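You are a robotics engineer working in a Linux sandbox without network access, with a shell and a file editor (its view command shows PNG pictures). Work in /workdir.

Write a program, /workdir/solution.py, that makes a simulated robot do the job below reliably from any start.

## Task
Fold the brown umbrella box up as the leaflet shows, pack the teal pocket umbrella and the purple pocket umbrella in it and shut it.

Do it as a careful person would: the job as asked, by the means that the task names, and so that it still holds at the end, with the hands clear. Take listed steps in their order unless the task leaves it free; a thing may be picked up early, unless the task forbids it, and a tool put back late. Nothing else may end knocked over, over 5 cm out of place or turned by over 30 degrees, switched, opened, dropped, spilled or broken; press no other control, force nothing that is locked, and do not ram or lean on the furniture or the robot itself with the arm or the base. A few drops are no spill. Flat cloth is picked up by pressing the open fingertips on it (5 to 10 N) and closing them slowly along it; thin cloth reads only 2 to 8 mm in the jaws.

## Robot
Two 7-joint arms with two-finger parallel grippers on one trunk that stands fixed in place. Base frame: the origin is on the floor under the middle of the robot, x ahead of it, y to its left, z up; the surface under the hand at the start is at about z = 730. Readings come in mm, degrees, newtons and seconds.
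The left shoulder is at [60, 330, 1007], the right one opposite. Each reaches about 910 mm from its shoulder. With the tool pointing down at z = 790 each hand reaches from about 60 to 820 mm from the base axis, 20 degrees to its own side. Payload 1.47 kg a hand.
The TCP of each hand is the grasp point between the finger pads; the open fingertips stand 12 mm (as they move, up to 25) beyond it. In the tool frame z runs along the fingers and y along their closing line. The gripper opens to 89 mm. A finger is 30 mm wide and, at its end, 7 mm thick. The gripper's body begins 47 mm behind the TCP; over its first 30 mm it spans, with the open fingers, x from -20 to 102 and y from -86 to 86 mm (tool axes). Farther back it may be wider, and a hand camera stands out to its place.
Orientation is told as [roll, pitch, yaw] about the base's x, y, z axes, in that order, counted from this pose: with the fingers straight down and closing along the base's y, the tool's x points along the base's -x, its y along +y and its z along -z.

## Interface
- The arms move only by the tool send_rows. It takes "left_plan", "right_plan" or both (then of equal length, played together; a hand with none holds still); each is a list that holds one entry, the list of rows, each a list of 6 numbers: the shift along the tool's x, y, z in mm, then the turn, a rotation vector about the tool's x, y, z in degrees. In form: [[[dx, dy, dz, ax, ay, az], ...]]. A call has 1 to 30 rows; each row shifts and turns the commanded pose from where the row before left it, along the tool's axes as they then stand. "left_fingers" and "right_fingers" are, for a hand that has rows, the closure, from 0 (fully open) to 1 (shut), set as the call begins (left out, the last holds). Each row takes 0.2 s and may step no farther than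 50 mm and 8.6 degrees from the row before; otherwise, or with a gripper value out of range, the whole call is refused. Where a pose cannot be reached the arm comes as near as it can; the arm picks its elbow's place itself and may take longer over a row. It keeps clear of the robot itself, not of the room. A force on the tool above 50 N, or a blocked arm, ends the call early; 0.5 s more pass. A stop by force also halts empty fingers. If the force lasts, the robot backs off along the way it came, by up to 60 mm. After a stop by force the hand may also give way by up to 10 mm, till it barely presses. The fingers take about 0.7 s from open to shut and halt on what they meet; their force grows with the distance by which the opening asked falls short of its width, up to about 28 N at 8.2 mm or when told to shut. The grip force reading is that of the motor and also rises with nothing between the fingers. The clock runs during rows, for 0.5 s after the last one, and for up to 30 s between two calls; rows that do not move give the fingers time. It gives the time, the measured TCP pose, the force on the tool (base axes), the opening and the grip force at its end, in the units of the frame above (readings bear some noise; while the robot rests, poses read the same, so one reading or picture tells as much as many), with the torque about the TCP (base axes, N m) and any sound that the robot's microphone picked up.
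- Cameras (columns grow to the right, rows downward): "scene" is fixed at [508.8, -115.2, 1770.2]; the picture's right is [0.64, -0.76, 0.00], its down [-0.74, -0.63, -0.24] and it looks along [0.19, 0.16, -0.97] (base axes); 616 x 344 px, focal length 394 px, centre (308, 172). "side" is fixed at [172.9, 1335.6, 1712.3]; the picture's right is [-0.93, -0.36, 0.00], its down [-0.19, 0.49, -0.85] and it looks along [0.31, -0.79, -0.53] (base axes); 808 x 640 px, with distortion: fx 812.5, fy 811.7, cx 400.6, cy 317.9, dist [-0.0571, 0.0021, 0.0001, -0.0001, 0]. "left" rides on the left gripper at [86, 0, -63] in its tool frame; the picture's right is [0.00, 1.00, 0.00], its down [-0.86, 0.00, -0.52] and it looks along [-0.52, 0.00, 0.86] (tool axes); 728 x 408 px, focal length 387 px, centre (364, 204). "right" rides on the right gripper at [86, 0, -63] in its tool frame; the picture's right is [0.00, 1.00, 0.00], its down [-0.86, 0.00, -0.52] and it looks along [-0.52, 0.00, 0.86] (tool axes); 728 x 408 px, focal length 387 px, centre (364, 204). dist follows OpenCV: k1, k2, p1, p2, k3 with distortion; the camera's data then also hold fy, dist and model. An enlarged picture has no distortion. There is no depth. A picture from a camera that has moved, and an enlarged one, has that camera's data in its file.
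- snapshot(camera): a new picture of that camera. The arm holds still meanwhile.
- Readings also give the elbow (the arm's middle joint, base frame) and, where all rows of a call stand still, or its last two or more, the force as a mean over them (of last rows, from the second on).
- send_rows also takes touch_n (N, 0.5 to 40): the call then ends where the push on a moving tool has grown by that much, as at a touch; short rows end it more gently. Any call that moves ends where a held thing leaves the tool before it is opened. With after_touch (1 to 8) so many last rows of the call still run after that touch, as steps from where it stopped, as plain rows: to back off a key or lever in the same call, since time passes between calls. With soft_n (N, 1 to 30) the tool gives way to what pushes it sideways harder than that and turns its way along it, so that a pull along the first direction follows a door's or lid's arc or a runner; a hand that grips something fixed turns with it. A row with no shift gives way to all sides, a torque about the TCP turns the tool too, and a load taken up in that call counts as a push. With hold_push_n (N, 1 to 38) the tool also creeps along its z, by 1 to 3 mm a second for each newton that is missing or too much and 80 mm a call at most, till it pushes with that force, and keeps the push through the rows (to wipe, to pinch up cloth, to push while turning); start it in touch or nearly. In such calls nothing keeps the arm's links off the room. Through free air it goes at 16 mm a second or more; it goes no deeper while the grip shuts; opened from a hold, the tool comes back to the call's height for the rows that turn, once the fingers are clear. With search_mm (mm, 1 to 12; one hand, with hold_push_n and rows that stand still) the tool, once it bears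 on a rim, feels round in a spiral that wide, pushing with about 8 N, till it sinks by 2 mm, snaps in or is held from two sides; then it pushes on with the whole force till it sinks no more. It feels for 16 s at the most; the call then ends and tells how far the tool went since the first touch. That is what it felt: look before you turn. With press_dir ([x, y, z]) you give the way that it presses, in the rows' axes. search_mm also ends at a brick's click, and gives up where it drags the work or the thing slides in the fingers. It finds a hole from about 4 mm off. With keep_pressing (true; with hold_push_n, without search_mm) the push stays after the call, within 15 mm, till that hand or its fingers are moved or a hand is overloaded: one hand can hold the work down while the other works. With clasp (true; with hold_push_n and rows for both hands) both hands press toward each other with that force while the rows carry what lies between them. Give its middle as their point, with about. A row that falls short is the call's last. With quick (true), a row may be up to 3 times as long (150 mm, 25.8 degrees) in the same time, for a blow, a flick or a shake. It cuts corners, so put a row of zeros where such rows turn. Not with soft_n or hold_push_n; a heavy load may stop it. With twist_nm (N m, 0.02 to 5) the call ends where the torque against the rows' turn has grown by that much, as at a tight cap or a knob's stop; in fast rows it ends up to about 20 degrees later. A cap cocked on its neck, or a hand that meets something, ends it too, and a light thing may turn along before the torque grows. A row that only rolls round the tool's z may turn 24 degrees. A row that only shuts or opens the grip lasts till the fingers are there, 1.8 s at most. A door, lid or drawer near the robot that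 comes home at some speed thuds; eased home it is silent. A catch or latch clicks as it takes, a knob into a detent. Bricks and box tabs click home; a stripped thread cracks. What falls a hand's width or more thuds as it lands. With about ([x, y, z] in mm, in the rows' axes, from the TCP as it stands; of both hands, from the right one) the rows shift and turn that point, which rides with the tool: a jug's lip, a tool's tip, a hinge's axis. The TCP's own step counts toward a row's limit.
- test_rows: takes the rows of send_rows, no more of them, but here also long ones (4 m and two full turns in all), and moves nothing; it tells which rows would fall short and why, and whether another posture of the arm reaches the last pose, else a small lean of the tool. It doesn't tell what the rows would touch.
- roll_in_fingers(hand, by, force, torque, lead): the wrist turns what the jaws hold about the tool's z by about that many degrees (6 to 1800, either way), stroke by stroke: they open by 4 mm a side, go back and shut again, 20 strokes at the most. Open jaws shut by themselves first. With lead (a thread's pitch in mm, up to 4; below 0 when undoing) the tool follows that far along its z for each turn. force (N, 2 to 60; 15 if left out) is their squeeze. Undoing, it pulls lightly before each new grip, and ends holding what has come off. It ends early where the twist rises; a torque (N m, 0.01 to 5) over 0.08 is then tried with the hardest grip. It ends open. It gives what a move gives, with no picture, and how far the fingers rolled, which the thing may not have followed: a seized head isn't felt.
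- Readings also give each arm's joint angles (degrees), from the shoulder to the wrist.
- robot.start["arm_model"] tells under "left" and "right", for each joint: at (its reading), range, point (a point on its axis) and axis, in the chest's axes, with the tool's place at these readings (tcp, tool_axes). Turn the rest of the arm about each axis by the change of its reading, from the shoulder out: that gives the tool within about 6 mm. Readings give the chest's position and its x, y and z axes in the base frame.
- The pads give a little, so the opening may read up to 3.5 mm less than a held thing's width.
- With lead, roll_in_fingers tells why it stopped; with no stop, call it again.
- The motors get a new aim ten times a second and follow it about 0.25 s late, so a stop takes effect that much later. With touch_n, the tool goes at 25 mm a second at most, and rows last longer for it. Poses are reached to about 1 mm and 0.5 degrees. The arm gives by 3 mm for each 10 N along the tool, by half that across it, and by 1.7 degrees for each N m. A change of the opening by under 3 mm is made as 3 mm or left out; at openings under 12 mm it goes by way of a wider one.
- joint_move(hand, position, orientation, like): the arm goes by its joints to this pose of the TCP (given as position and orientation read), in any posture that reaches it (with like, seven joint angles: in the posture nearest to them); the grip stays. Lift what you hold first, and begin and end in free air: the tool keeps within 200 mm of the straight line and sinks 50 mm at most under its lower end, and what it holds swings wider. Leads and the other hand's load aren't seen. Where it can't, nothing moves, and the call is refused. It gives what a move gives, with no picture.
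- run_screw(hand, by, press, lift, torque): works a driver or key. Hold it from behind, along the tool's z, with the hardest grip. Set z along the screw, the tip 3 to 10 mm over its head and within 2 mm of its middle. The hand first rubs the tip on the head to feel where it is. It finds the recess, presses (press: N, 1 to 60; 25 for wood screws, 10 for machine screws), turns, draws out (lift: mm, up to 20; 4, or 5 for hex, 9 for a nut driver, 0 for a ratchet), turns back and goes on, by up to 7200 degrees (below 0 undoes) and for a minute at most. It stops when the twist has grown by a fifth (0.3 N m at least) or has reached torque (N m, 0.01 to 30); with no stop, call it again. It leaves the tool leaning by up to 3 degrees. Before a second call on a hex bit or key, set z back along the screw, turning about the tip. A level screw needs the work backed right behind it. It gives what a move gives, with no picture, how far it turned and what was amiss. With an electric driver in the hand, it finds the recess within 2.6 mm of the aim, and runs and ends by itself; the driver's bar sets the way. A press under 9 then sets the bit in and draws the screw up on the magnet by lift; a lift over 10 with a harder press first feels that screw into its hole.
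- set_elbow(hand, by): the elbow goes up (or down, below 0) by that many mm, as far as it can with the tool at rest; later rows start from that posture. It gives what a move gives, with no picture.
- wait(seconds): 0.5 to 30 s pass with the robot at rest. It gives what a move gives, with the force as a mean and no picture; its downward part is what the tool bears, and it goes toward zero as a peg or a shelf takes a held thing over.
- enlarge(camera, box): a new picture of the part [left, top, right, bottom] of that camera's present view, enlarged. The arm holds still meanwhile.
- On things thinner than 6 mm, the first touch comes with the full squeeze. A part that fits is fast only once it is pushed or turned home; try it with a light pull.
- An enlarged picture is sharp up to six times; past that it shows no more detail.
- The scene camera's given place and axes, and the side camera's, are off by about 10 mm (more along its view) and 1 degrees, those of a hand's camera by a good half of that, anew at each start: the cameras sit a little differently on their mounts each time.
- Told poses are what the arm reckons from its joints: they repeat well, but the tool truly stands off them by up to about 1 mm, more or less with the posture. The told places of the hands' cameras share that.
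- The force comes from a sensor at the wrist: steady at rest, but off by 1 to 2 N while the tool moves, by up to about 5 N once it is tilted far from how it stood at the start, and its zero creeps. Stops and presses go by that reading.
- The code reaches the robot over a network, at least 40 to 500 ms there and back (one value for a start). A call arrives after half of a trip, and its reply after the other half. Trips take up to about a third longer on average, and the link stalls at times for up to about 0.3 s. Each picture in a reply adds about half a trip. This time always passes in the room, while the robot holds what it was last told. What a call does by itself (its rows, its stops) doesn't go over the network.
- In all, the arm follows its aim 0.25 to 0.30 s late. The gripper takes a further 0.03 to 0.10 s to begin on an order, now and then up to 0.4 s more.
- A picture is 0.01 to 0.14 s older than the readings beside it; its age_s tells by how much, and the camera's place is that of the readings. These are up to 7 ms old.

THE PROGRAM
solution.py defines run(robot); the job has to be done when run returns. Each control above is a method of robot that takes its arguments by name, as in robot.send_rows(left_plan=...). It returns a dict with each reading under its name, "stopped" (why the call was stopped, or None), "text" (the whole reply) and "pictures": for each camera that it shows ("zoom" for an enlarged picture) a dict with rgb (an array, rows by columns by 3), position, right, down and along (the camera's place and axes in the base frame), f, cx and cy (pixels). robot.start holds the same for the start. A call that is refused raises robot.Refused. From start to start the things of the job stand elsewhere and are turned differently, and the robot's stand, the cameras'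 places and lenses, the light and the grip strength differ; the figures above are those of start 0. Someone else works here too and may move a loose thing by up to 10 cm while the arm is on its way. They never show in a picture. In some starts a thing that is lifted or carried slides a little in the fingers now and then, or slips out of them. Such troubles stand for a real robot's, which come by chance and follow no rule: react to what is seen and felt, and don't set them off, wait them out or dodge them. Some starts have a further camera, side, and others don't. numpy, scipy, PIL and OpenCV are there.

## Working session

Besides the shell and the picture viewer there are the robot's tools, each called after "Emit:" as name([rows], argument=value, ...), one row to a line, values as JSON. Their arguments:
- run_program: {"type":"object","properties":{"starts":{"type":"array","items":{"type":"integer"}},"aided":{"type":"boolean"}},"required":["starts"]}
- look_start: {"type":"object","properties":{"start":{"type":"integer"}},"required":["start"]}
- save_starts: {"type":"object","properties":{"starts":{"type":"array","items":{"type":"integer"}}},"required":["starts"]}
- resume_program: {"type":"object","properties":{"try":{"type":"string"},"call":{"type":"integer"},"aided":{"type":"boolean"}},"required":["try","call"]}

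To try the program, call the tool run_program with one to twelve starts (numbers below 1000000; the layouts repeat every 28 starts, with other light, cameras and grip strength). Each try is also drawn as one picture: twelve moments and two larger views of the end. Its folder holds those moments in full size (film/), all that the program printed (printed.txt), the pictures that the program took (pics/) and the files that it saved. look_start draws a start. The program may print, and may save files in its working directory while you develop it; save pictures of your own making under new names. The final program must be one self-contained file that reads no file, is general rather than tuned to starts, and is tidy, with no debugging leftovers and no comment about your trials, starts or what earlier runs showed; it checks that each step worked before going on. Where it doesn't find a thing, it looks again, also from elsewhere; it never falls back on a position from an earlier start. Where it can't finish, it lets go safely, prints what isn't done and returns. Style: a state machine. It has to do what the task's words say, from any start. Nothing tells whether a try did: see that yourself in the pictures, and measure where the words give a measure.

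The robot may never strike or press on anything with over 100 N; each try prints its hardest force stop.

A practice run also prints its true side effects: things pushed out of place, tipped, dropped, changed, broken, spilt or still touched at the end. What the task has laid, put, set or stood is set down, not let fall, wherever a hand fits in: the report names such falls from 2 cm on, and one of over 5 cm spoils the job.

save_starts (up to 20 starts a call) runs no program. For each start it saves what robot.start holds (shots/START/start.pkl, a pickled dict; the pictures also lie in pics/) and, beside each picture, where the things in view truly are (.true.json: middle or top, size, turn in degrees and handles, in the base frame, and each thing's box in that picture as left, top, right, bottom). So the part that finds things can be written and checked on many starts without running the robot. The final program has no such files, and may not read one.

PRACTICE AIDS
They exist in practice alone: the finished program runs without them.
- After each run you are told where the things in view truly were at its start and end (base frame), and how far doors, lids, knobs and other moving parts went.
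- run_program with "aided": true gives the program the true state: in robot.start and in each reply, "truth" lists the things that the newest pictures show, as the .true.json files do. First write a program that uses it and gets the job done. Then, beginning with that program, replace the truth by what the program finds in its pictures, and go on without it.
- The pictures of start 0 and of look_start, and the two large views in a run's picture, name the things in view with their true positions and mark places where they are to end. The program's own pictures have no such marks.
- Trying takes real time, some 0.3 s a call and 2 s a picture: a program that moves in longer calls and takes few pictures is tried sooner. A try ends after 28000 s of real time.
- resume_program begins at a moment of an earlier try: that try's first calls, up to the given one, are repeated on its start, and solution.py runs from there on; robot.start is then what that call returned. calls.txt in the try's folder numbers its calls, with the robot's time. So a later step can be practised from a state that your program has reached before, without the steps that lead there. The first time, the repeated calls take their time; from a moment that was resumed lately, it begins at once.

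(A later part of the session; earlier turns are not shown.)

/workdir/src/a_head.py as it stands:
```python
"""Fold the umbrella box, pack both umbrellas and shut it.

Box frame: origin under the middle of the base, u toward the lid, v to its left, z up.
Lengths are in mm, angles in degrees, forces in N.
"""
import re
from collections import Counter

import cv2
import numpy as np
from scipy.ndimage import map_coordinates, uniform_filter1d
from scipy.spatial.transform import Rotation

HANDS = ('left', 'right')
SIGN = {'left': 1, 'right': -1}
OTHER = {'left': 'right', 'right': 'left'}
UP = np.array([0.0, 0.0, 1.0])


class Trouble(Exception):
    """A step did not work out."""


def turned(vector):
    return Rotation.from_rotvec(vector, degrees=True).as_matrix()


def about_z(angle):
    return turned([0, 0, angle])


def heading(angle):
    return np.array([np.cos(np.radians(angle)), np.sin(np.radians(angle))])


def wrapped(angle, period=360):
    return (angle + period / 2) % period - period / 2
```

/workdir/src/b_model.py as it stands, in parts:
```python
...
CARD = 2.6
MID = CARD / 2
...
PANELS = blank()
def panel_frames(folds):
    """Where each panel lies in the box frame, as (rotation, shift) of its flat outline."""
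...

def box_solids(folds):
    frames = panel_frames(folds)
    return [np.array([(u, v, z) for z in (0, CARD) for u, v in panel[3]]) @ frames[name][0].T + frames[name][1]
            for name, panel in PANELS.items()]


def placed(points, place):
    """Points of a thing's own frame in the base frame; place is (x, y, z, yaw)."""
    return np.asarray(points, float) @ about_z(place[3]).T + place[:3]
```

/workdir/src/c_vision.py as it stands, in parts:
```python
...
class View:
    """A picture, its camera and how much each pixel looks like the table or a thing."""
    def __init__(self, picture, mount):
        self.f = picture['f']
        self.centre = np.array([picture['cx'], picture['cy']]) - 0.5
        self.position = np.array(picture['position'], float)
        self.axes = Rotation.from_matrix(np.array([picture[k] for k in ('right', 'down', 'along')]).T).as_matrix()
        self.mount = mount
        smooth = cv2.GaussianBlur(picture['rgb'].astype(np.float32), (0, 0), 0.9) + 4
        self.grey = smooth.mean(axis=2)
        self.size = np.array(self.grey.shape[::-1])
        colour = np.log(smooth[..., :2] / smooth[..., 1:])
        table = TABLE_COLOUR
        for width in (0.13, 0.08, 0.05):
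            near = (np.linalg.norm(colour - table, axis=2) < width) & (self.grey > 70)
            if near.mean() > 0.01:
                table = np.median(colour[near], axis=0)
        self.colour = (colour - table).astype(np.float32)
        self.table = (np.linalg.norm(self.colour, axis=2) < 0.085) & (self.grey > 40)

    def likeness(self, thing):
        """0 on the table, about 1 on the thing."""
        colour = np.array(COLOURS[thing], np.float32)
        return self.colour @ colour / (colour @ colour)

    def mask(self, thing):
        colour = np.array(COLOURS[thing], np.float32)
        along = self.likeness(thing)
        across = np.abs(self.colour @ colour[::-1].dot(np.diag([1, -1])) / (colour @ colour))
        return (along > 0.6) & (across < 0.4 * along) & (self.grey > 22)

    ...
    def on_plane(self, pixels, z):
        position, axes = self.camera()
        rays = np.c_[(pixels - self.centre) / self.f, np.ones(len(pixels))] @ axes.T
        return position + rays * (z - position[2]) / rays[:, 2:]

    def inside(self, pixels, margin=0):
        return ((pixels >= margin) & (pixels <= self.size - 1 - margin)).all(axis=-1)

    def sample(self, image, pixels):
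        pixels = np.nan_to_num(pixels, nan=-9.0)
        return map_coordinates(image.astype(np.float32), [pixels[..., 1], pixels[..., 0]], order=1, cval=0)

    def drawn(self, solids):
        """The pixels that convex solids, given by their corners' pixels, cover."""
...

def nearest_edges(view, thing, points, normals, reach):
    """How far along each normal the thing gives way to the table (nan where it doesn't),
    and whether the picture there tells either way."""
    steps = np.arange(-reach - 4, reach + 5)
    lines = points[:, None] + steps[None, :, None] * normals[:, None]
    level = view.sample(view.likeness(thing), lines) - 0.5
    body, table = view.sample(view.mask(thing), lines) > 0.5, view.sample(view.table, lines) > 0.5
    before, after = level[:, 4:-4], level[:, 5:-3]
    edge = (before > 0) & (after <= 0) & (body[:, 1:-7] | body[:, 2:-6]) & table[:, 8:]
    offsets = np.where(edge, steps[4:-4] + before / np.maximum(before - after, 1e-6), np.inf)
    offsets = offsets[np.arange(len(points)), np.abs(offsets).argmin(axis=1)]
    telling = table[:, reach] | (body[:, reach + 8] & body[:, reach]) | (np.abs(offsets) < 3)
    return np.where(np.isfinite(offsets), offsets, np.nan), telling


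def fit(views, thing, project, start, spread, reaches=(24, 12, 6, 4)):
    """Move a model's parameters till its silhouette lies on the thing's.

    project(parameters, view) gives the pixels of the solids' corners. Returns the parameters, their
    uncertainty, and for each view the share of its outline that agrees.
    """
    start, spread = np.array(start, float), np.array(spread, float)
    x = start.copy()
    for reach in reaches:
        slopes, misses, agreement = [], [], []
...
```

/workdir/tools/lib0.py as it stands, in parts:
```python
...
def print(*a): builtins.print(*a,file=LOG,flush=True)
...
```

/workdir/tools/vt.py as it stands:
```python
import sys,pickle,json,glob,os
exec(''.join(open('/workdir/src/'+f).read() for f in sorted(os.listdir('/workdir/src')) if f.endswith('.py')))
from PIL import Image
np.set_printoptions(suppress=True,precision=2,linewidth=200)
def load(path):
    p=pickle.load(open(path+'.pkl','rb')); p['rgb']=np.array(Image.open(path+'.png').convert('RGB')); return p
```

View /workdir/view/a.png

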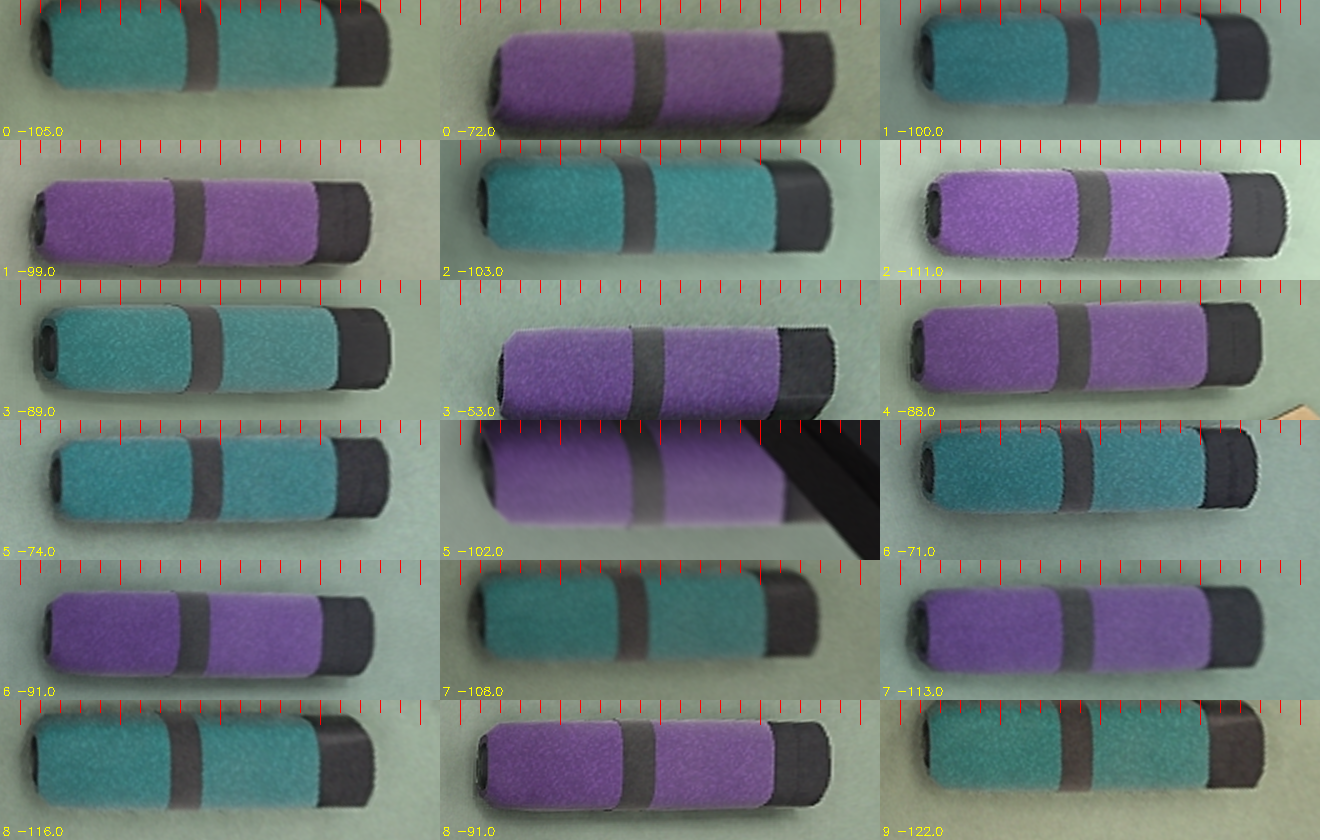

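```bash
cd /workdir && python3 - <<'E'
p='src/b_model.py'; s=open(p).read()
s=s[:s.index('def box_solids')]+'''def box_solids(folds):
    frames = panel_frames(folds)
    return [np.array([(u, v, z) for z in (0, CARD) for u, v in panel[3]]) @ frames[name][0].T + frames[name][1]
            for name, panel in PANELS.items()]


def box_points(folds):
    """Points spread evenly over the card."""
    frames, points = panel_frames(folds), []
    for name, panel in PANELS.items():
        corners = np.float32(panel[3])
        grid = np.mgrid[-155:270:10, -145:150:10].reshape(2, -1).T
        flat = [(u, v, MID) for u, v in grid.tolist() if cv2.pointPolygonTest(corners, (u, v), False) > 0]
        points.append(np.reshape(flat, (-1, 3)) @ frames[name][0].T + frames[name][1])
    return np.vstack(points)


def placed(points, place):
    """Points of a thing's own frame in the base frame; place is (x, y, z, yaw)."""
    return np.asarray(points, float) @ about_z(place[3]).T + place[:3]


def within(points, place):
    """Points of the base frame in a thing's own frame."""
    return (np.asarray(points, float) - place[:3]) @ about_z(place[3])


def patch(u_range, v_range):
    return np.array([(u, v, 0) for u in u_range for v in v_range], float)


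def clearance(zones, umbrella):
    """The least distance between an umbrella and convex zones on the table; below 0 where they overlap."""
    rim = placed(patch(np.linspace(-85, 85, 18), (-23, 0, 23)), umbrella)[:, :2].tolist()
    hulls = [cv2.convexHull(np.float32(zone[:, :2])) for zone in zones]
    return -max(cv2.pointPolygonTest(hull, point, True) for hull in hulls for point in rim)


'''
open(p,'w').write(s)

p='src/c_vision.py'; s=open(p).read()
s=s.replace('''        self.table = (np.linalg.norm(self.colour, axis=2) < 0.085) & (self.grey > 40)
''','''        self.table = (np.linalg.norm(self.colour, axis=2) < 0.085) & (self.grey > 40)
        self.card = self.mask('card')
        self.evidence = np.where(self.card, 1, np.where(self.table, -1, -0.15)).astype(np.float32)
''')
s=s.replace("(along > 0.6) & (across < 0.4 * along)","(along > 0.6) & (along < 2.6) & (across < 0.4 * along)")
s=s.replace('def nearest_edges(view, thing, points','def nearest_edges(view, points').replace("view.likeness(thing), lines","view.likeness('card'), lines").replace("view.sample(view.mask(thing), lines)","view.sample(view.card, lines)").replace("How far along each normal the thing gives","How far along each normal the card gives")
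s=s.replace("def fit(views, thing, project","def fit(views, project").replace("nearest_edges(view, thing, points","nearest_edges(view, points").replace("lies on the thing's.","lies on the card's.")
s=s.rstrip()+'''


def search_box(views, folds, around, span, turn):
    """The place near a given one where most of the model lies on card and least of it on the table."""
    cell, storey, size = 5, 15, 62
    steps = span // cell
    axis = np.arange(-steps - size, steps + size + 1) * cell
    points = box_points(folds)
    layers = np.round(np.maximum(points[:, 2], 0) / storey).astype(int)
    grid = np.stack(np.meshgrid(axis, axis, np.arange(layers.max() + 1) * storey, indexing='ij'), -1) + around[:3]
    evidence = sum(view.sample(view.evidence, view.pixels(grid)) for view in views)
    windows = sliding_window_view(evidence, (2 * steps + 1,) * 2, axis=(0, 1))
    found = []
    for yaw in around[3] + np.arange(-turn, turn + 1, 3):
        i, j, _ = np.round(points @ about_z(yaw).T / cell).astype(int).T + size
        score = windows[i, j, layers].sum(axis=0)
        shift = (np.array(np.unravel_index(score.argmax(), score.shape)) - steps) * cell
        found.append((score.max(), *(around[:2] + shift), around[2], yaw))
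    return np.array(max(found)[1:])


def fit_box(views, place, folds, loose):
    """The box's place and its loose folds, and whether the pictures bear them out."""
    def project(x, view):
        solids = box_solids({**folds, **dict(zip(loose, x[3:]))})
        return [view.pixels(placed(solid, [x[0], x[1], place[2], x[2]])) for solid in solids]

    start = [*place[[0, 1, 3]], *(folds[name] for name in loose)]
    x, doubt, agreement = fit(views, project, start, [15, 15, 5] + [8] * len(loose))
    sure = agreement.min() > 0.7 and (doubt[:3] < (1.5, 1.5, 0.8)).all()
    return np.array([x[0], x[1], place[2], x[2]]), dict(zip(loose, x[3:])), sure


def calibrate(views, place):
    """The flat blank's place and how each hand's camera truly sits, from views by hand."""
    solids = box_solids({})
    offset = {id(view): 4 + 6 * k for k, hand in enumerate(HANDS) for view in views[hand]}

    def project(x, view):
        mount = x[offset[id(view)]:][:6]
        return [view.pixels(placed(solid, x[:4]), mount) for solid in solids]

    x, _, agreement = fit(views['left'] + views['right'], project, [*place, *np.zeros(12)],
                          [20, 20, 1, 5] + [5, 5, 9, 0.7, 0.7, 0.7] * 2, (36, 24, 12, 6, 4, 4))
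    return x[:4], {'left': x[4:10], 'right': x[10:]}, agreement.min() > 0.75


def fold_scores(views, place, folds, name, angles):
    """How well the silhouette fits the pictures for each angle of one fold."""
    scores = []
    for angle in angles:
        solids = [placed(solid, place) for solid in box_solids({**folds, name: angle})]
        scores.append(sum((view.drawn([view.pixels(s) for s in solids]) * view.evidence).sum() for view in views))
    return np.array(scores)


def find_table_edge(views, z):
    """The table's near edge as (x where y = 0, direction of its inward normal), or None."""
    rims = []
    for view in views:
        table = cv2.morphologyEx(view.table.astype(np.uint8), cv2.MORPH_OPEN, np.ones((9, 9), np.uint8))
        for contour in cv2.findContours(table, cv2.RETR_EXTERNAL, cv2.CHAIN_APPROX_NONE)[0]:
            pixels = contour[:, 0].astype(float)
            if cv2.contourArea(contour) > 4000:
                rims.append(view.on_plane(pixels[view.inside(pixels, 3)], z)[:, :2])
    rim = np.vstack(rims + [np.zeros((0, 2))])
    rim = rim[(np.abs(rim[:, 1]) < 500) & (rim[:, 0] > 100) & (rim[:, 0] < 700)]
    found = [(0, 0, 0)]
    for angle in np.arange(-20, 20.1, 0.5):
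        counts, borders = np.histogram(rim @ heading(angle), np.arange(100, 600, 2))
        counts = np.convolve(counts, [1, 1, 1], 'same') - 0.5 * np.cumsum(np.r_[np.zeros(5), counts[:-5]])
        found.append((counts.max(), (borders[counts.argmax()] + 1) / heading(angle)[0], angle))
    count, x, angle = max(found)
    return np.array([x, angle]) if count > 150 else None


def find_umbrella(view, colour, floor):
    """An umbrella lying at the height floor, as (x, y, floor, direction of its handle), or None.

    Its sleeve gives the middle line; the band and the ends along that line give the rest.
    """
    mask = cv2.morphologyEx(view.mask(colour).astype(np.uint8), cv2.MORPH_OPEN, np.ones((5, 5), np.uint8))
    count, labels, stats, _ = cv2.connectedComponentsWithStats(mask)
    pieces = []
    for label in 1 + np.argsort(-stats[1:, cv2.CC_STAT_AREA])[:4]:
        if stats[label, cv2.CC_STAT_AREA] > 60:
            pixels = cv2.convexHull(np.argwhere(labels == label)[:, ::-1].astype(np.float32))[:, 0]
            pieces.append(np.float32(view.on_plane(pixels, floor + 14)[:, :2]))
    along = np.arange(-130, 130.1, 0.5)
    pattern = np.select([(np.abs(along + 47.7) < 33.3) | (np.abs(along - 30.2) < 28.8), np.abs(along) < 100], [1, -1])
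    found = [(0, None)]
    for pair in combinations(pieces, 2):
        centre, sizes, angle = cv2.minAreaRect(np.vstack(pair))
        if not (36 < min(sizes) < 58 and 100 < max(sizes) < 175):
            continue
        middles = [np.array(cv2.minAreaRect(piece)[0]) for piece in pair]
        angle += 90 * (sizes[1] > sizes[0])
        if np.abs((middles[0] - middles[1]) @ heading(angle + 90)) > 12:
            continue
        for yaw in (angle, angle + 180):
            place = np.array([*centre, floor, yaw])
            line = view.pixels(placed([(s, 0, 27.5) for s in along], place))
            seen = (np.clip(view.sample(view.likeness(colour), line), 0.2, 0.8) - 0.5) / 0.3 * view.inside(line)
            score = np.correlate(seen, pattern[60:-60], 'valid') / np.abs(pattern).sum()
            place[:2] += heading(yaw) * (score.argmax() - 60) * 0.5
            found.append((score.max(), place))
    score, place = max(found, key=lambda entry: entry[0])
    return place if score > 0.6 else None


'''
open(p,'w').write(s)
p='src/a_head.py'; s=open(p).read()
s=s.replace("from collections import Counter\n","from collections import Counter\nfrom itertools import combinations\n").replace("from scipy.ndimage import map_coordinates, uniform_filter1d","from numpy.lib.stride_tricks import sliding_window_view\nfrom scipy.ndimage import map_coordinates")
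open(p,'w').write(s)
E
cat > /tmp/t4.py <<'E'
exec(open('/workdir/tools/vt.py').read())
import time
for i in range(28):
    s=pickle.load(open(f'/workdir/shots/{i}/start.pkl','rb')); T={}
    for f in glob.glob(f'/workdir/shots/{i}/pics/*.true.json'):
        for t in json.load(open(f))['things']: T[t['name']]=t
    V={k:View(s['pictures'][k],np.zeros(6)) for k in ('left','right','scene')}
    t=time.time(); p=search_box(list(V.values()),{},np.array([550,0,730,0.]),250,90); b=T['brown umbrella box']
    o='%2d box %s %.0f %.1fs'%(i,p[:2]-b['centre'][:2],p[3]-b['yaw']-90,time.time()-t)
    for n,h in (('teal','left'),('purple','right')):
        for k in (h,'scene'):
            u=find_umbrella(V[k],n,730); b=T.get(n+' pocket umbrella')
            o+=' | '+('none' if u is None else '%s %.0f'%(np.round(u[:2]-b['centre'][:2]),wrapped(u[3]-b['yaw']-90)))
    print(o,find_table_edge([V['scene']],730))
E
python3 /tmp/t4.py
```

```text
 0 box [3. 2.] 1 1.0s | [-4. -6.] 0 | [-11.  26.] -1 | [ 2. -3.] -1 | [-13.  17.] -0 None
 1 box [-1. -6.] 0 0.8s | [-3. -1.] -0 | [ 19. -25.] 1 | [-8.  5.] 1 | [  3. -26.] 180 None
 2 box [ 5. -6.] 0 0.9s | [-3.  5.] 0 | [-19. -12.] -179 | [4. 1.] 0 | none None
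 3 box [2. 5.] 0 1.0s | [-1.  2.] 1 | none | [-2.  4.] -1 | none None
 4 box [-18.  16.] 0 1.0s | [-9.  2.] 0 | [-28.  26.] 0 | [-6. -4.] -1 | [-20.  25.] 1 [327.05   1.  ]
 5 box [  9. -10.] 0 1.0s | [ 2. -6.] -1 | [-25. -33.] -1 | [0. 2.] -1 | [-28. -28.] -1 [323.01  -0.5 ]
 6 box [ 0. -1.] 0 0.8s | [ -2. -10.] -1 | none | [-6. -0.] 1 | none None
 7 box [6. 3.] 0 0.8s | [-7.  0.] -0 | [1. 3.] -180 | [-4.  3.] -1 | [3. 1.] 179 [365.   0.]
 8 box [-4.  4.] -1 0.9s | [-8.  7.] 1 | [-14.   9.] -1 | [-4. -5.] -0 | [-18.   9.] -0 None
 9 box [ 6. -9.] 0 1.1s | [-8. -4.] -1 | [ 11. -16.] -0 | [ 2. -2.] 0 | none None
10 box [10.  2.] -3 1.1s | [-8. -0.] -0 | [23. 18.] -2 | [-7. -6.] -1 | [ 3. 22.] 178 None
11 box [-12. -21.] 1 1.0s | none | [-18. -20.] 2 | [-3. -1.] 1 | [-12. -25.] 1 [333.01   0.5 ]
12 box [ 2. -3.] -1 1.0s | [-5. -2.] -0 | [ 8. -9.] 1 | [-2. -0.] -1 | [10. -8.] 0 [309.   0.]
13 box [-3.  2.] 0 1.1s | none | [-17.   1.] -2 | [-1.  3.] 0 | [-19.   3.] 1 [283.   0.]
14 box [  9. -10.] -1 1.0s | none | [  8. -13.] -1 | none | [  1. -15.] -0 [307.05  -1.  ]
15 box [-2.  4.] 0 1.0s | [-6. -0.] 0 | [-8. 20.] -0 | [-14.   2.] -0 | [-23.   8.] 180 None
16 box [ 0. -1.] 1 1.3s | [-1.  5.] 1 | none | [-3. -1.] 0 | [-17.   6.] -1 None
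17 box [-2.  6.] -1 0.9s | [-6.  4.] -1 | [-20.  23.] -0 | [-3.  6.] 0 | none None
18 box [13. 10.] -2 0.9s | [1. 4.] 1 | none | [-3. -4.] -0 | [-7. 38.] -179 [319.01   0.5 ]
19 box [ 0. -7.] 1 1.0s | [-11.   3.] 0 | [ 4. -5.] -1 | [-7.  1.] 1 | [ 1. -6.] 0 [353.01  -0.5 ]
20 box [ 3. -6.] 0 1.0s | [-4. -9.] -0 | [-9. 14.] -179 | [-8. -5.] -0 | none [359.05   1.  ]
21 box [ -3. -11.] 2 0.9s | none | [ -4. -18.] -1 | [-5.  1.] 1 | [ -7. -21.] -1 [391.01  -0.5 ]
22 box [10.  7.] 2 1.0s | [3. 5.] 0 | [-5.  7.] 0 | [ 1. -7.] -1 | [-0.  9.] 1 None
23 box [ 5. -3.] 0 1.1s | [ 3. -3.] 1 | none | [2. 4.] -1 | none None
24 box [9. 1.] -1 0.9s | [-5.  8.] 1 | none | [5. 5.] -0 | none [353.05  -1.  ]
25 box [2. 1.] 1 0.9s | [-7. -2.] 1 | [-32.   4.] -179 | [10. -5.] 1 | none None
26 box [ 5. -2.] -1 0.9s | [-6.  1.] -1 | [ 1. -3.] -1 | [-1.  2.] -0 | none [305.   0.]
27 box [ 3. -2.] 1 1.1s | [-3. -1.] 1 | none | [-4.  3.] -0 | none None
```

```bash
cd /workdir && cat > src/d_arms.py <<'E'
# ---------------------------------------------------------------- moving

# A pose is [x, y, z, tilt about x, tilt about y, yaw] of the TCP. The yaw isn't wrapped: the left wrist
# winds from 0 up to about 300, the right one down to about -300.
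DOWN = np.diag([-1.0, 1.0, -1.0])
OPEN, TIP = 88.8, 24.0


def tool_axes(pose):
    return turned([pose[3], pose[4], 0]) @ about_z(pose[5]) @ DOWN


def tip_length(gap):
    """How far the fingertips stand beyond the TCP at an opening."""
    return np.sqrt(55.0 ** 2 - (gap / 2 - 8.94) ** 2) - 30.04


def upright(position, yaw):
    return np.array([*position, 0, 0, yaw], float)


def shifted(pose, shift):
    return pose + np.r_[shift, 0, 0, 0]


def winding_limit(hand, position):
    """The most yaw that the wrist allows at a place, toward the hand's own sense."""
    return 352 + np.degrees(np.arctan2(SIGN[hand] * position[1] - 330, position[0] - 60))


def spare_reach(hand, pose):
    """Below 0 where an upright pose near the table is too far or too wound up."""
    stretch = np.hypot(pose[0] - 60, SIGN[hand] * pose[1] - 330)
    return min(700 - stretch, 3 * (winding_limit(hand, pose) - SIGN[hand] * pose[5]))


class Arms:
    """Both hands: where they are told to be, and what they last read."""

    def __init__(self, robot):
        self.robot, self.reading = robot, robot.start
        self.aim = {hand: np.zeros(6) for hand in HANDS}
        self.heard = ''
        self.adopt(*HANDS)

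    def pose(self, hand):
        turn = Rotation.from_euler('xyz', self.reading[hand + '_orientation'], degrees=True).as_matrix()
        tilt = np.cross(UP, turn[:, 2])
        tilt *= np.degrees(1 / np.sinc(np.arccos(min(turn[2, 2], 1)) / np.pi))
        flat = turned(-tilt) @ turn
        yaw = self.aim[hand][5] + wrapped(np.degrees(np.arctan2(flat[1, 0], flat[0, 0])) - self.aim[hand][5])
        return np.array([*self.reading[hand + '_position'], *tilt[:2], yaw])

    def place_of(self, hand, point=(0, 0, TIP)):
        pose = self.pose(hand)
        return pose[:3] + tool_axes(pose) @ point

    def force(self, hand):
        return np.array(self.reading.get(hand + '_mean force', self.reading[hand + '_ft_force']))

    def gap(self, hand):
        return self.reading[hand + '_finger_gap']

    def adopt(self, *hands):
        """Take the measured poses as the aims, after calls that change these by themselves."""
        for hand in hands:
            self.aim[hand] = self.pose(hand)

    def note(self, reading):
        self.reading = reading
        self.heard += reading.get('heard', '')

    def wait(self, seconds):
        self.note(self.robot.wait(seconds=seconds))

    def steps(self, paths, step, turn):
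        """The aims of all rows, the hands' waypoints being reached together."""
        aims = {hand: [self.aim[hand]] for hand in paths}
        for k in range(max(map(len, paths.values()))):
            legs = {hand: path[min(k, len(path) - 1)] - aims[hand][-1] for hand, path in paths.items()}
            count = max(max(np.linalg.norm(leg[:3]) / step, np.linalg.norm(leg[3:]) / turn, 1) for leg in legs.values())
            shares = np.linspace(0, 1, int(np.ceil(count)) + 1)[1:]
            for hand, leg in legs.items():
                aims[hand] += list(aims[hand][-1] + np.outer(shares, leg))
        return {hand: rest[1:] for hand, rest in aims.items()}

    @staticmethod
    def rows(aims):
        rows = []
        for start, end in zip(aims, aims[1:]):
            back = tool_axes(start).T
            turn = Rotation.from_matrix(back @ tool_axes(end)).as_rotvec(degrees=True)
            rows.append(np.r_[back @ (end[:3] - start[:3]), turn].tolist())
        return rows

    def move_both(self, paths, gaps=None, step=45, turn=7.5, **options):
        """Go through waypoints, given by hand. Returns whether a touch ended the move."""
        aims = self.steps({hand: np.reshape(path, (-1, 6)) for hand, path in paths.items()}, step, turn)
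        options.update({hand + '_fingers': float(np.clip(1 - gap / OPEN, 0, 1)) for hand, gap in (gaps or {}).items()})
        while any(aims.values()):
            parts = {hand: [self.aim[hand]] + rest[:30] for hand, rest in aims.items()}
            plans = {hand + '_plan': [self.rows(part)] for hand, part in parts.items()}
            self.note(self.robot.send_rows(**plans, **options))
            stopped, done = self.reading['stopped'] or '', 30
            self.aim.update({hand: part[-1] for hand, part in parts.items()})
            if stopped:
                self.adopt(*HANDS)
                row = re.search(r'row (\d+)', stopped)
                done = int(row.group(1)) if row else 1
            if "on the row's line" in stopped:
                for hand, part in parts.items():
                    leg = part[done] - part[done - 1]
                    share = (self.aim[hand] - part[done - 1])[:3] @ leg[:3] / max(leg[:3] @ leg[:3], 1e-6)
                    self.aim[hand] = part[done - 1] + np.r_[leg[:3] * share, 0, 0, 0]
                return True
            if stopped and 'held thing left' not in stopped:
                raise Trouble(stopped)
            if any('out of reach' in key for key in self.reading):
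                self.adopt(*HANDS)
                raise Trouble('a pose is out of reach')
            if stopped:
                rest = {hand: rest[done - 1:] for hand, rest in aims.items()}
                aims = self.steps(rest, step, turn)
            else:
                aims = {hand: rest[30:] for hand, rest in aims.items()}
        return False

    def move(self, hand, path, gap=None, **options):
        return self.move_both({hand: path}, None if gap is None else {hand: gap}, **options)

    def grip(self, hand, gap, rows=3):
        self.move(hand, [self.aim[hand]] * rows, gap)
        return self.gap(hand)

    def press(self, hand, path, force):
        """Bear straight down through a path, and keep doing so."""
        down = (tool_axes(self.aim[hand]).T @ -UP).tolist()
        self.move(hand, path, hold_push_n=force, press_dir=down, keep_pressing=True)

    def lift(self, hand, height):
        self.move(hand, [shifted(self.aim[hand], UP * height)] * 2)


E
cat > src/e_job.py <<'E'
# ---------------------------------------------------------------- the job

UMBRELLAS = ('teal', 'purple')
LANE = 208
CLEAR = 75
LOCKED = {'front wall': 90, 'wall top': 90, 'inner wall': 90, 'left side': 90, 'right side': 90,
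          'left front ear': 90, 'right front ear': 90}


class Workplace:
    """What is known of the table, the box and the umbrellas, and the looks that keep it so."""

    def __init__(self, robot):
        self.robot, self.arms = robot, Arms(robot)
        self.mounts = {camera: np.zeros(6) for camera in (*HANDS, 'scene')}
        self.box = np.array([550.0, 0.0, 730.0, 0.0])
        self.folds = dict.fromkeys(PANELS, 0.0)
        self.locked = False
        self.lid_side = 0
        self.edge = None
        self.umbrellas = {}

    def at(self, u, v, z, yaw, lean=(0, 0), point=(0, 0, TIP)):
        """The pose that puts a point of the tool at a place in the box frame, the hand leaning toward (u, v)."""
        tilt = about_z(self.box[3]) @ (-lean[1], lean[0], 0)
        pose = np.r_[placed((u, v, z), self.box), tilt[:2], self.box[3] + yaw]
        return shifted(pose, -tool_axes(pose) @ point)

    def where(self, hand, point=(0, 0, TIP)):
        return within(self.arms.place_of(hand, point), self.box)

    def easy_yaw(self, hand, u, v):
        """Camera outward, or as near to it as the wrist winds."""
        s = SIGN[hand]
        wanted = 270 * s - 90 * self.lid_side
        limit = winding_limit(hand, placed((u, v, 0), self.box)) - 8
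        return s * min(s * wanted, limit - s * self.box[3])

    def lookout(self, hand, higher=0):
        """Where a hand waits, with its camera on the box."""
        s = SIGN[hand]
        if not self.lid_side:
            u, v, z = 30, 135 * s, 165
        elif s == self.lid_side:
            u, v, z = 215, 0, 195
        else:
            u, v, z = -100, 0, 165
        return self.at(u, v, z + higher, self.easy_yaw(hand, u, v))

    def park(self, *hands, higher=0):
        self.arms.move_both({hand: [self.lookout(hand, higher)] * 2 for hand in hands}, dict.fromkeys(hands, OPEN))

    def view(self, camera):
        return View(self.robot.snapshot(camera=camera)['pictures'][camera], self.mounts[camera])

    def loose(self):
        return [name for name, angle in self.folds.items() if angle and not (self.locked and name in LOCKED)]

    def refit(self, views):
        place, folds, sure = fit_box(views, self.box, self.folds, self.loose())
        if sure:
            self.box = place
            self.folds.update(folds)
        return sure

    def find_box(self):
        """Look with both hands clear; search wider and from higher up if the box isn't where it was."""
        for higher in (0, 110, 0, 60, 160, 0):
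            before = self.box
            self.park(*HANDS, higher=higher)
            views = [self.view(hand) for hand in HANDS]
            if not self.refit(views):
                self.box = search_box(views, self.folds, before, 150, 45)
                if not self.refit(views):
                    self.box = before
                    continue
            if not higher and np.abs(self.box - before).max() < 25:
                return views
        raise Trouble('the box was not found')

    def check_box(self, hand, leeway=8):
        """One more look by a free hand, just before it sets to work."""
        before = self.box
        if not self.refit([self.view(hand)]) or np.abs(self.box - before).max() > leeway:
            raise Trouble('the box is not where it was')

    def find_umbrella(self, colour):
        """Look from above where the umbrella was, then round about."""
        last = self.umbrellas.get(colour, self.box + (0, 280 if colour == 'teal' else -280, 0, 0))
        spots = [(last, 175), (last, 300), (None, 300)] + [(np.array([500, y]), 330) for y in (330, -330, 100, -100)]
        for spot, height in spots:
            if spot is None:
                spot = find_umbrella(self.view('scene'), colour, self.box[2])
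            if spot is not None:
                found = self.look_down(colour, spot, height)
                if found is not None and (height > 200 or np.abs(found - spot)[:2].max() > 40):
                    found = self.look_down(colour, found, 175)
                if found is not None:
                    self.umbrellas[colour] = found
                    return found
        raise Trouble(f'the {colour} umbrella was not found')

    def hand_for(self, place):
        middle = placed((60, 0, 0), self.box)[1] if self.lid_side else self.box[1]
        return 'left' if place[1] > middle else 'right'

    def look_down(self, colour, spot, height):
        hand = self.hand_for(spot)
        pose = upright((min(spot[0] + 0.15 * height - 10, 690), spot[1], self.box[2] + height + 25), 180 * SIGN[hand])
        self.arms.move_both({hand: [pose] * 2, OTHER[hand]: self.aside(OTHER[hand], pose)}, {hand: OPEN})
        return find_umbrella(self.view(hand), colour, self.box[2])

    def aside(self, hand, other_pose):
        """A waiting place well away from the other hand."""
        pose, s = self.lookout(hand), SIGN[hand]
        pose[1] = s * max(s * pose[1], s * other_pose[1] + 260)
        return pose


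class Handling(Workplace):
    """The hands' single deeds."""

    def descend(self, hand, pose, touch=4):
        if self.arms.move(hand, pose, step=5, touch_n=touch):
            raise Trouble('a finger met something on its way down')

    def feel_floor(self, hand, pose, point=(0, 0, TIP)):
        """Go down to the table or the card on it; returns the height at which it was met."""
        if not self.arms.move(hand, pose, step=4, touch_n=2.5) or self.where(hand, point)[2] > 8:
            raise Trouble('a finger did not come down where it should')
        return self.where(hand, point)[2]

    def hold(self, hand, u, v, lean):
        """Press the card to the table with shut fingers, the hand leaning out of the other's way."""
        arms, yaw = self.arms, self.easy_yaw(hand, u, v)
        corner = (15, 0, TIP)
        arms.move(hand, [self.at(u, v, z, yaw, lean) for z in (CLEAR + 25, 45)], 0)
        self.feel_floor(hand, self.at(u, v, -3, yaw, lean), corner)
        arms.press(hand, [arms.aim[hand]] * 4, 14)
        force = arms.force(hand)
        relief = force * (1, 1, 0) * min(17 / max(force[2], 5), 1.5)
        arms.press(hand, [shifted(arms.aim[hand], relief * min(k / 3, 1)) for k in range(1, 7)], 28)

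    def hold_side(self, hand):
        """Pinch a side wall upright and press its foot down."""
        arms, s = self.arms, SIGN[hand]
        arms.move(hand, [self.at(25, 103.5 * s, z, 180 * s) for z in (CLEAR + 25, 60)], 34)
        self.descend(hand, self.at(25, 103 * s, 10, 180 * s))
        arms.move(hand, [self.at(25, 101 * s, 10, 180 * s)] * 2, 14)
        self.feel_floor(hand, self.at(25, 101 * s, -3, 180 * s))
        if not 1 < arms.grip(hand, 0) < 6:
            raise Trouble('the side wall is not between the fingers')
        arms.press(hand, [arms.aim[hand]] * 5, 20)

    def let_go(self, hand, gap=None):
        arms = self.arms
        arms.adopt(hand)
        if gap is not None:
            arms.grip(hand, gap, 2)
        arms.lift(hand, CLEAR + 20 - self.where(hand)[2])
        arms.adopt(hand)

    def slide(self, hand, grip, yaw, goal, pivot, widths):
        """Pinch a standing wall at grip (u, v) and slide the box to a goal; the point at u = pivot goes straight."""
        arms, start = self.arms, self.box
        arms.move(hand, [self.at(*grip, z, yaw) for z in (CLEAR + 25, 60)], 40)
        self.descend(hand, self.at(*grip, 17, yaw))
        if not widths[0] < arms.grip(hand, 0, 4) < widths[1]:
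            raise Trouble('the wall is not between the fingers')
        path = []
        for self.box in self.way(start, goal, pivot):
            path.append(self.at(*grip, 17, yaw))
        arms.move(hand, path + path[-1:], step=25)
        self.let_go(hand, 40)

    @staticmethod
    def way(start, goal, pivot):
        ends = [np.r_[placed((pivot, 0, 0), place), place[3]] for place in (start, goal)]
        return [place - np.r_[pivot * heading(place[3]), 0, 0] for place in np.linspace(*ends, 16)]

    def fold_up(self, hand, crease, way, width, yaw, over, gap, radius):
        """Raise a flat panel by its cut edge and crease it well past upright, so that it stays up.

        A fingertip's corner slips off the edge as the panel rises. So one finger starts it, and the hand rolls
        and twists to hand it over to the other finger's side, which by then reaches below the edge.
        """
        arms, corner = self.arms, (-15, 0, tip_length(gap))

        def pose(out, z, roll=0, twist=0):
            return self.at(*np.add(crease, np.multiply(way, out)), z, yaw - twist,
                           roll * heading(yaw - twist + 90), corner)

        def behind(angle, push=2):
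            cos, sin = heading(angle)
            return pose(radius * cos + (MID - push) * sin, MID + radius * sin - (MID - push) * cos)

        arms.move(hand, [pose(width + 11, CLEAR), pose(width + 8, 40, 0, 3)], gap)
        floor = self.feel_floor(hand, pose(width + 7, -6, 0, 3), corner)
        rise = floor + (gap / 2 + 3) / 5.1
        arms.move(hand, [pose(width - 7, floor - 0.6, 0, 3)] * 2, step=6)
        arms.move(hand, [pose(width - 7, rise, -8, 3)] * 2 + [pose(width - 8, rise, -8, -3)] * 2, step=3, turn=3)
        arc = [pose(width * heading(a)[0] + MID * heading(a)[1] - (7 if a < 50 else 4),
                    min(width * heading(a)[1] - 7, radius - 2), 0, -3 * (a < 25)) for a in (20, 30, 45, 60, 75, 90)]
        arms.move(hand, arc, step=5, turn=4)
        arms.move(hand, [behind(a) for a in (*range(100, over, 10), over, over)], step=8)
        push, caught = 2, np.linalg.norm(arms.force(hand)) > 2
        for _ in range(4 * caught):
            u, v, z = self.where(hand, corner) - (*crease, MID)
            reached = np.degrees(np.arctan2(z, np.dot((u, v), way)) + MID / radius)
            push = np.clip(push + np.radians(over - reached) * radius * 1.2 * (abs(over - reached) > 1), 0, 8)
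            arms.move(hand, [behind(over, push)] * 7, step=5)
        back = [behind(a, 0) for a in range(over - 10, 89, -15)]
        arms.move(hand, back + [pose(22, radius + 2), pose(22, CLEAR)], step=20)
        return caught

    def fold_ear(self, hand, end, over):
        """Sweep an ear (end: -1 front, 1 back) round its upright crease with shut fingers."""
        arms, s = self.arms, SIGN[hand]
        corners = np.array([(i * u, j * v) for u, v in ((6.1, 15), (13.2, 8)) for i in (1, -1) for j in (1, -1)])

        def pose(angle, away=0, z=22):
            along, normal = heading(angle) * (end, -s), heading(angle)[::-1] * (end, s)
            weights = np.exp(-corners @ normal / 2)
            contact = weights @ corners / weights.sum()
            centre = (EAR_U * end, (SIDE_V + 2) * s) + along * (38 - 0.6 * contact @ along)
            return self.at(*centre + normal * (MID + away - (corners @ normal).min()), z, 270 * s)

        arms.move(hand, [pose(-30, 8, CLEAR), pose(-30, 8, 55)], 0)
        self.descend(hand, pose(-30, 8))
        arms.move(hand, [pose(a) for a in (*range(-15, over, 15), over, over)], step=10)
        arms.wait(4)
        arms.move(hand, [pose(a, 2) for a in range(over - 15, 89, -20)] + [pose(85, 3), pose(85, 3, CLEAR)], step=20)

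    def true_up_side(self, hand):
        s = SIGN[hand]
        path = [(122, CLEAR), (120, 28), (100, 28), (100, 28), (100, 28), (115, 28), (115, CLEAR)]
        self.arms.move(hand, [self.at(0, s * v, z, 270 * s, point=(-15, 0, TIP)) for v, z in path], 0, step=15)

    def roll_front(self, hand):
        """Raise the front panels by the edge that overhangs the table, and roll them in over the ears."""
        arms, s, holder = self.arms, SIGN[hand], OTHER[hand]

        def pose(u, z):
            return self.at(u, 25 * s, z, 270 * s, (0, 10 * s))

        arms.move(hand, [pose(-182, CLEAR + 15), pose(-178, 35)], 0)
        self.descend(hand, pose(-176, -16))
        box, held = self.box, arms.place_of(holder)
        arc = [pose(-WALL_U - 10.7 - heading(a) @ (89.4, MID), 89.4 * heading(a)[1] - 16)
               for a in (0, 0, 5, 10, 15, 20, 30, 45, 60, 75, 90)]
        arms.move(hand, arc, step=7)
        path = [(-52, 73), (-37, 72), (-30, 61), (-28, 49), (-27, 39), (-30, 30)]
        arms.move(hand, [pose(*p) for p in path for _ in range(3)], step=6)
        self.box = box + np.r_[(arms.place_of(holder) - held)[:2], 0, 0]
        arms.move(hand, [pose(*p) for p in ((-34, 24), (-38, 18), (-42, 13), (-45, 10)) for _ in range(3)], step=6)
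        arms.wait(5)
        arms.move(hand, [pose(-35, 12), pose(-25, 30), pose(-25, CLEAR + 15)], step=10)

    def lock_front(self, hand):
        """Gather the rolled walls between the jaws, squeeze them home and press the tabs into their slots."""
        arms, s = self.arms, SIGN[hand]

        def pose(inner, z, gap):
            return self.at(inner - gap / 2, 10 * s, z, 270 * s, point=(0, 0, tip_length(gap)))

        arms.move(hand, pose(-70, CLEAR + 10, 46), 46)
        path = [(-67, 60), (-50, 55), (-36, 46), (-30, 38), (-30, 28), (-33, 20)]
        arms.move(hand, [pose(*p, 46) for p in path for _ in range(3)], step=6)
        for inner, z, gap in ((-38, 14, 34), (-44, 10, 25), (-50, 9, 18), (-56, 9, 13), (-63, 9, 0)):
            arms.move(hand, [pose(inner, z, gap)] * 3, gap, step=6)
        arms.wait(2)
        arms.grip(hand, 40)
        arms.lift(hand, 70)
        arms.move(hand, [self.at(-62, 10 * s, z, 270 * s) for z in (80, 80, 80, 58)], 0)
        arms.move(hand, self.at(-62, 10 * s, 35, 270 * s), step=4, touch_n=20)
        arms.lift(hand, 45)

    def lift_lid(self, hand):
        """Tip the lid up by its flap, far enough for a finger to get under it afterwards."""
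        arms, s = self.arms, SIGN[hand]

        def pose(angle, z=7):
            cos, sin = heading(angle)
            return self.at(WALL_U + 166 * cos - (z - MID) * sin, 0, MID + 166 * sin + (z - MID) * cos, 90 * s, (-angle, 0))

        arms.move(hand, [pose(0, CLEAR + 15), pose(0, 48)], 30)
        self.descend(hand, pose(0))
        if not 1 < arms.grip(hand, 0) < 6:
            raise Trouble('the flap is not between the fingers')
        arms.move(hand, [pose(a) for a in range(5, 41, 5)], step=13)
        arms.wait(3)
        arms.move(hand, [pose(a) for a in (35, 30, 25, 20)], step=20)
        arms.grip(hand, 30, 2)
        arms.move(hand, pose(20, 60))

    def against_lid(self, hand, u, z):
        return self.at(u, 0, z, 180 * SIGN[hand], point=(-15, 0, TIP))

    def crank(self, hand, angles):
        """Poses that push back wall and lid up as one, by the lid's far edge."""
        return [self.against_lid(hand, WALL_U - 1 + heading(a) @ (167.3, MID), 167.3 * heading(a)[1] - 20) for a in angles]

    def grasp(self, colour):
        """Take an umbrella by its middle and lift it a little; returns the hand and its pose there."""
        arms = self.arms
        place = self.find_umbrella(colour)
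        hand = self.hand_for(place)
        pose = upright(place[:3] + UP * (10 + tip_length(46)), 180 * SIGN[hand] + wrapped(place[3], 180))
        arms.move(hand, [shifted(pose, UP * z) for z in (150, 45)], 70)
        self.descend(hand, pose)
        if not 41 < arms.grip(hand, 0, 4) < 50:
            arms.grip(hand, 70)
            raise Trouble(f'the {colour} umbrella is not between the fingers')
        return hand, pose

    def still_holding(self, hand):
        if not 41 < self.arms.gap(hand) < 50:
            raise Trouble('an umbrella slipped from the fingers')

    def set_down(self, hand, pose):
        """Lower what is held toward a pose till it rests, and open just enough to leave it."""
        arms = self.arms
        arms.move(hand, pose, step=4, touch_n=4)
        self.still_holding(hand)
        arms.grip(hand, arms.gap(hand) + 5)
        arms.move(hand, shifted(arms.aim[hand], UP * 45), step=15)

    def make_room(self, zones):
        """Put an umbrella that lies in the way of the work further out."""
        for colour in UMBRELLAS:
            if clearance(zones, self.umbrellas[colour]) < 6 and clearance(zones, self.find_umbrella(colour)) < 6:
                hand, pose = self.grasp(colour)
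                goal = np.r_[self.umbrellas[colour][:3], self.edge[1]]
                while clearance(zones, goal) < 25:
                    goal[1] += 5 * SIGN[hand]
                end = upright((*goal[:2], pose[2] + 12), 180 * SIGN[hand] + goal[3])
                self.arms.move(hand, [shifted(pose, UP * 12), end], step=25)
                self.umbrellas[colour] = goal
                self.set_down(hand, shifted(end, UP * -18))
                self.arms.lift(hand, 130)


E
cat > src/f_states.py <<'E'
class Job(Handling):
    """The state machine: each state does a step and names the next one."""

    def survey(self):
        arms, start = self.arms, self.robot.start['pictures']
        first = [View(start[camera], self.mounts[camera]) for camera in self.mounts]
        self.box = search_box(first, {}, self.box, 250, 90)
        x, y, z = self.box[:3]
        views = {hand: [] for hand in HANDS}
        for dx, dy, height, yaw in ((-90, 200, 270, 0), (50, 200, 250, 180), (40, 140, 260, 270), (20, 120, 150, 270)):
            poses = {hand: [upright((x + dx, y + s * dy, z + height), s * yaw)] * 2 for hand, s in SIGN.items()}
            arms.move_both(poses, dict.fromkeys(HANDS, OPEN))
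            for hand in HANDS:
                views[hand].append(self.view(hand))
        every = views['left'] + views['right']
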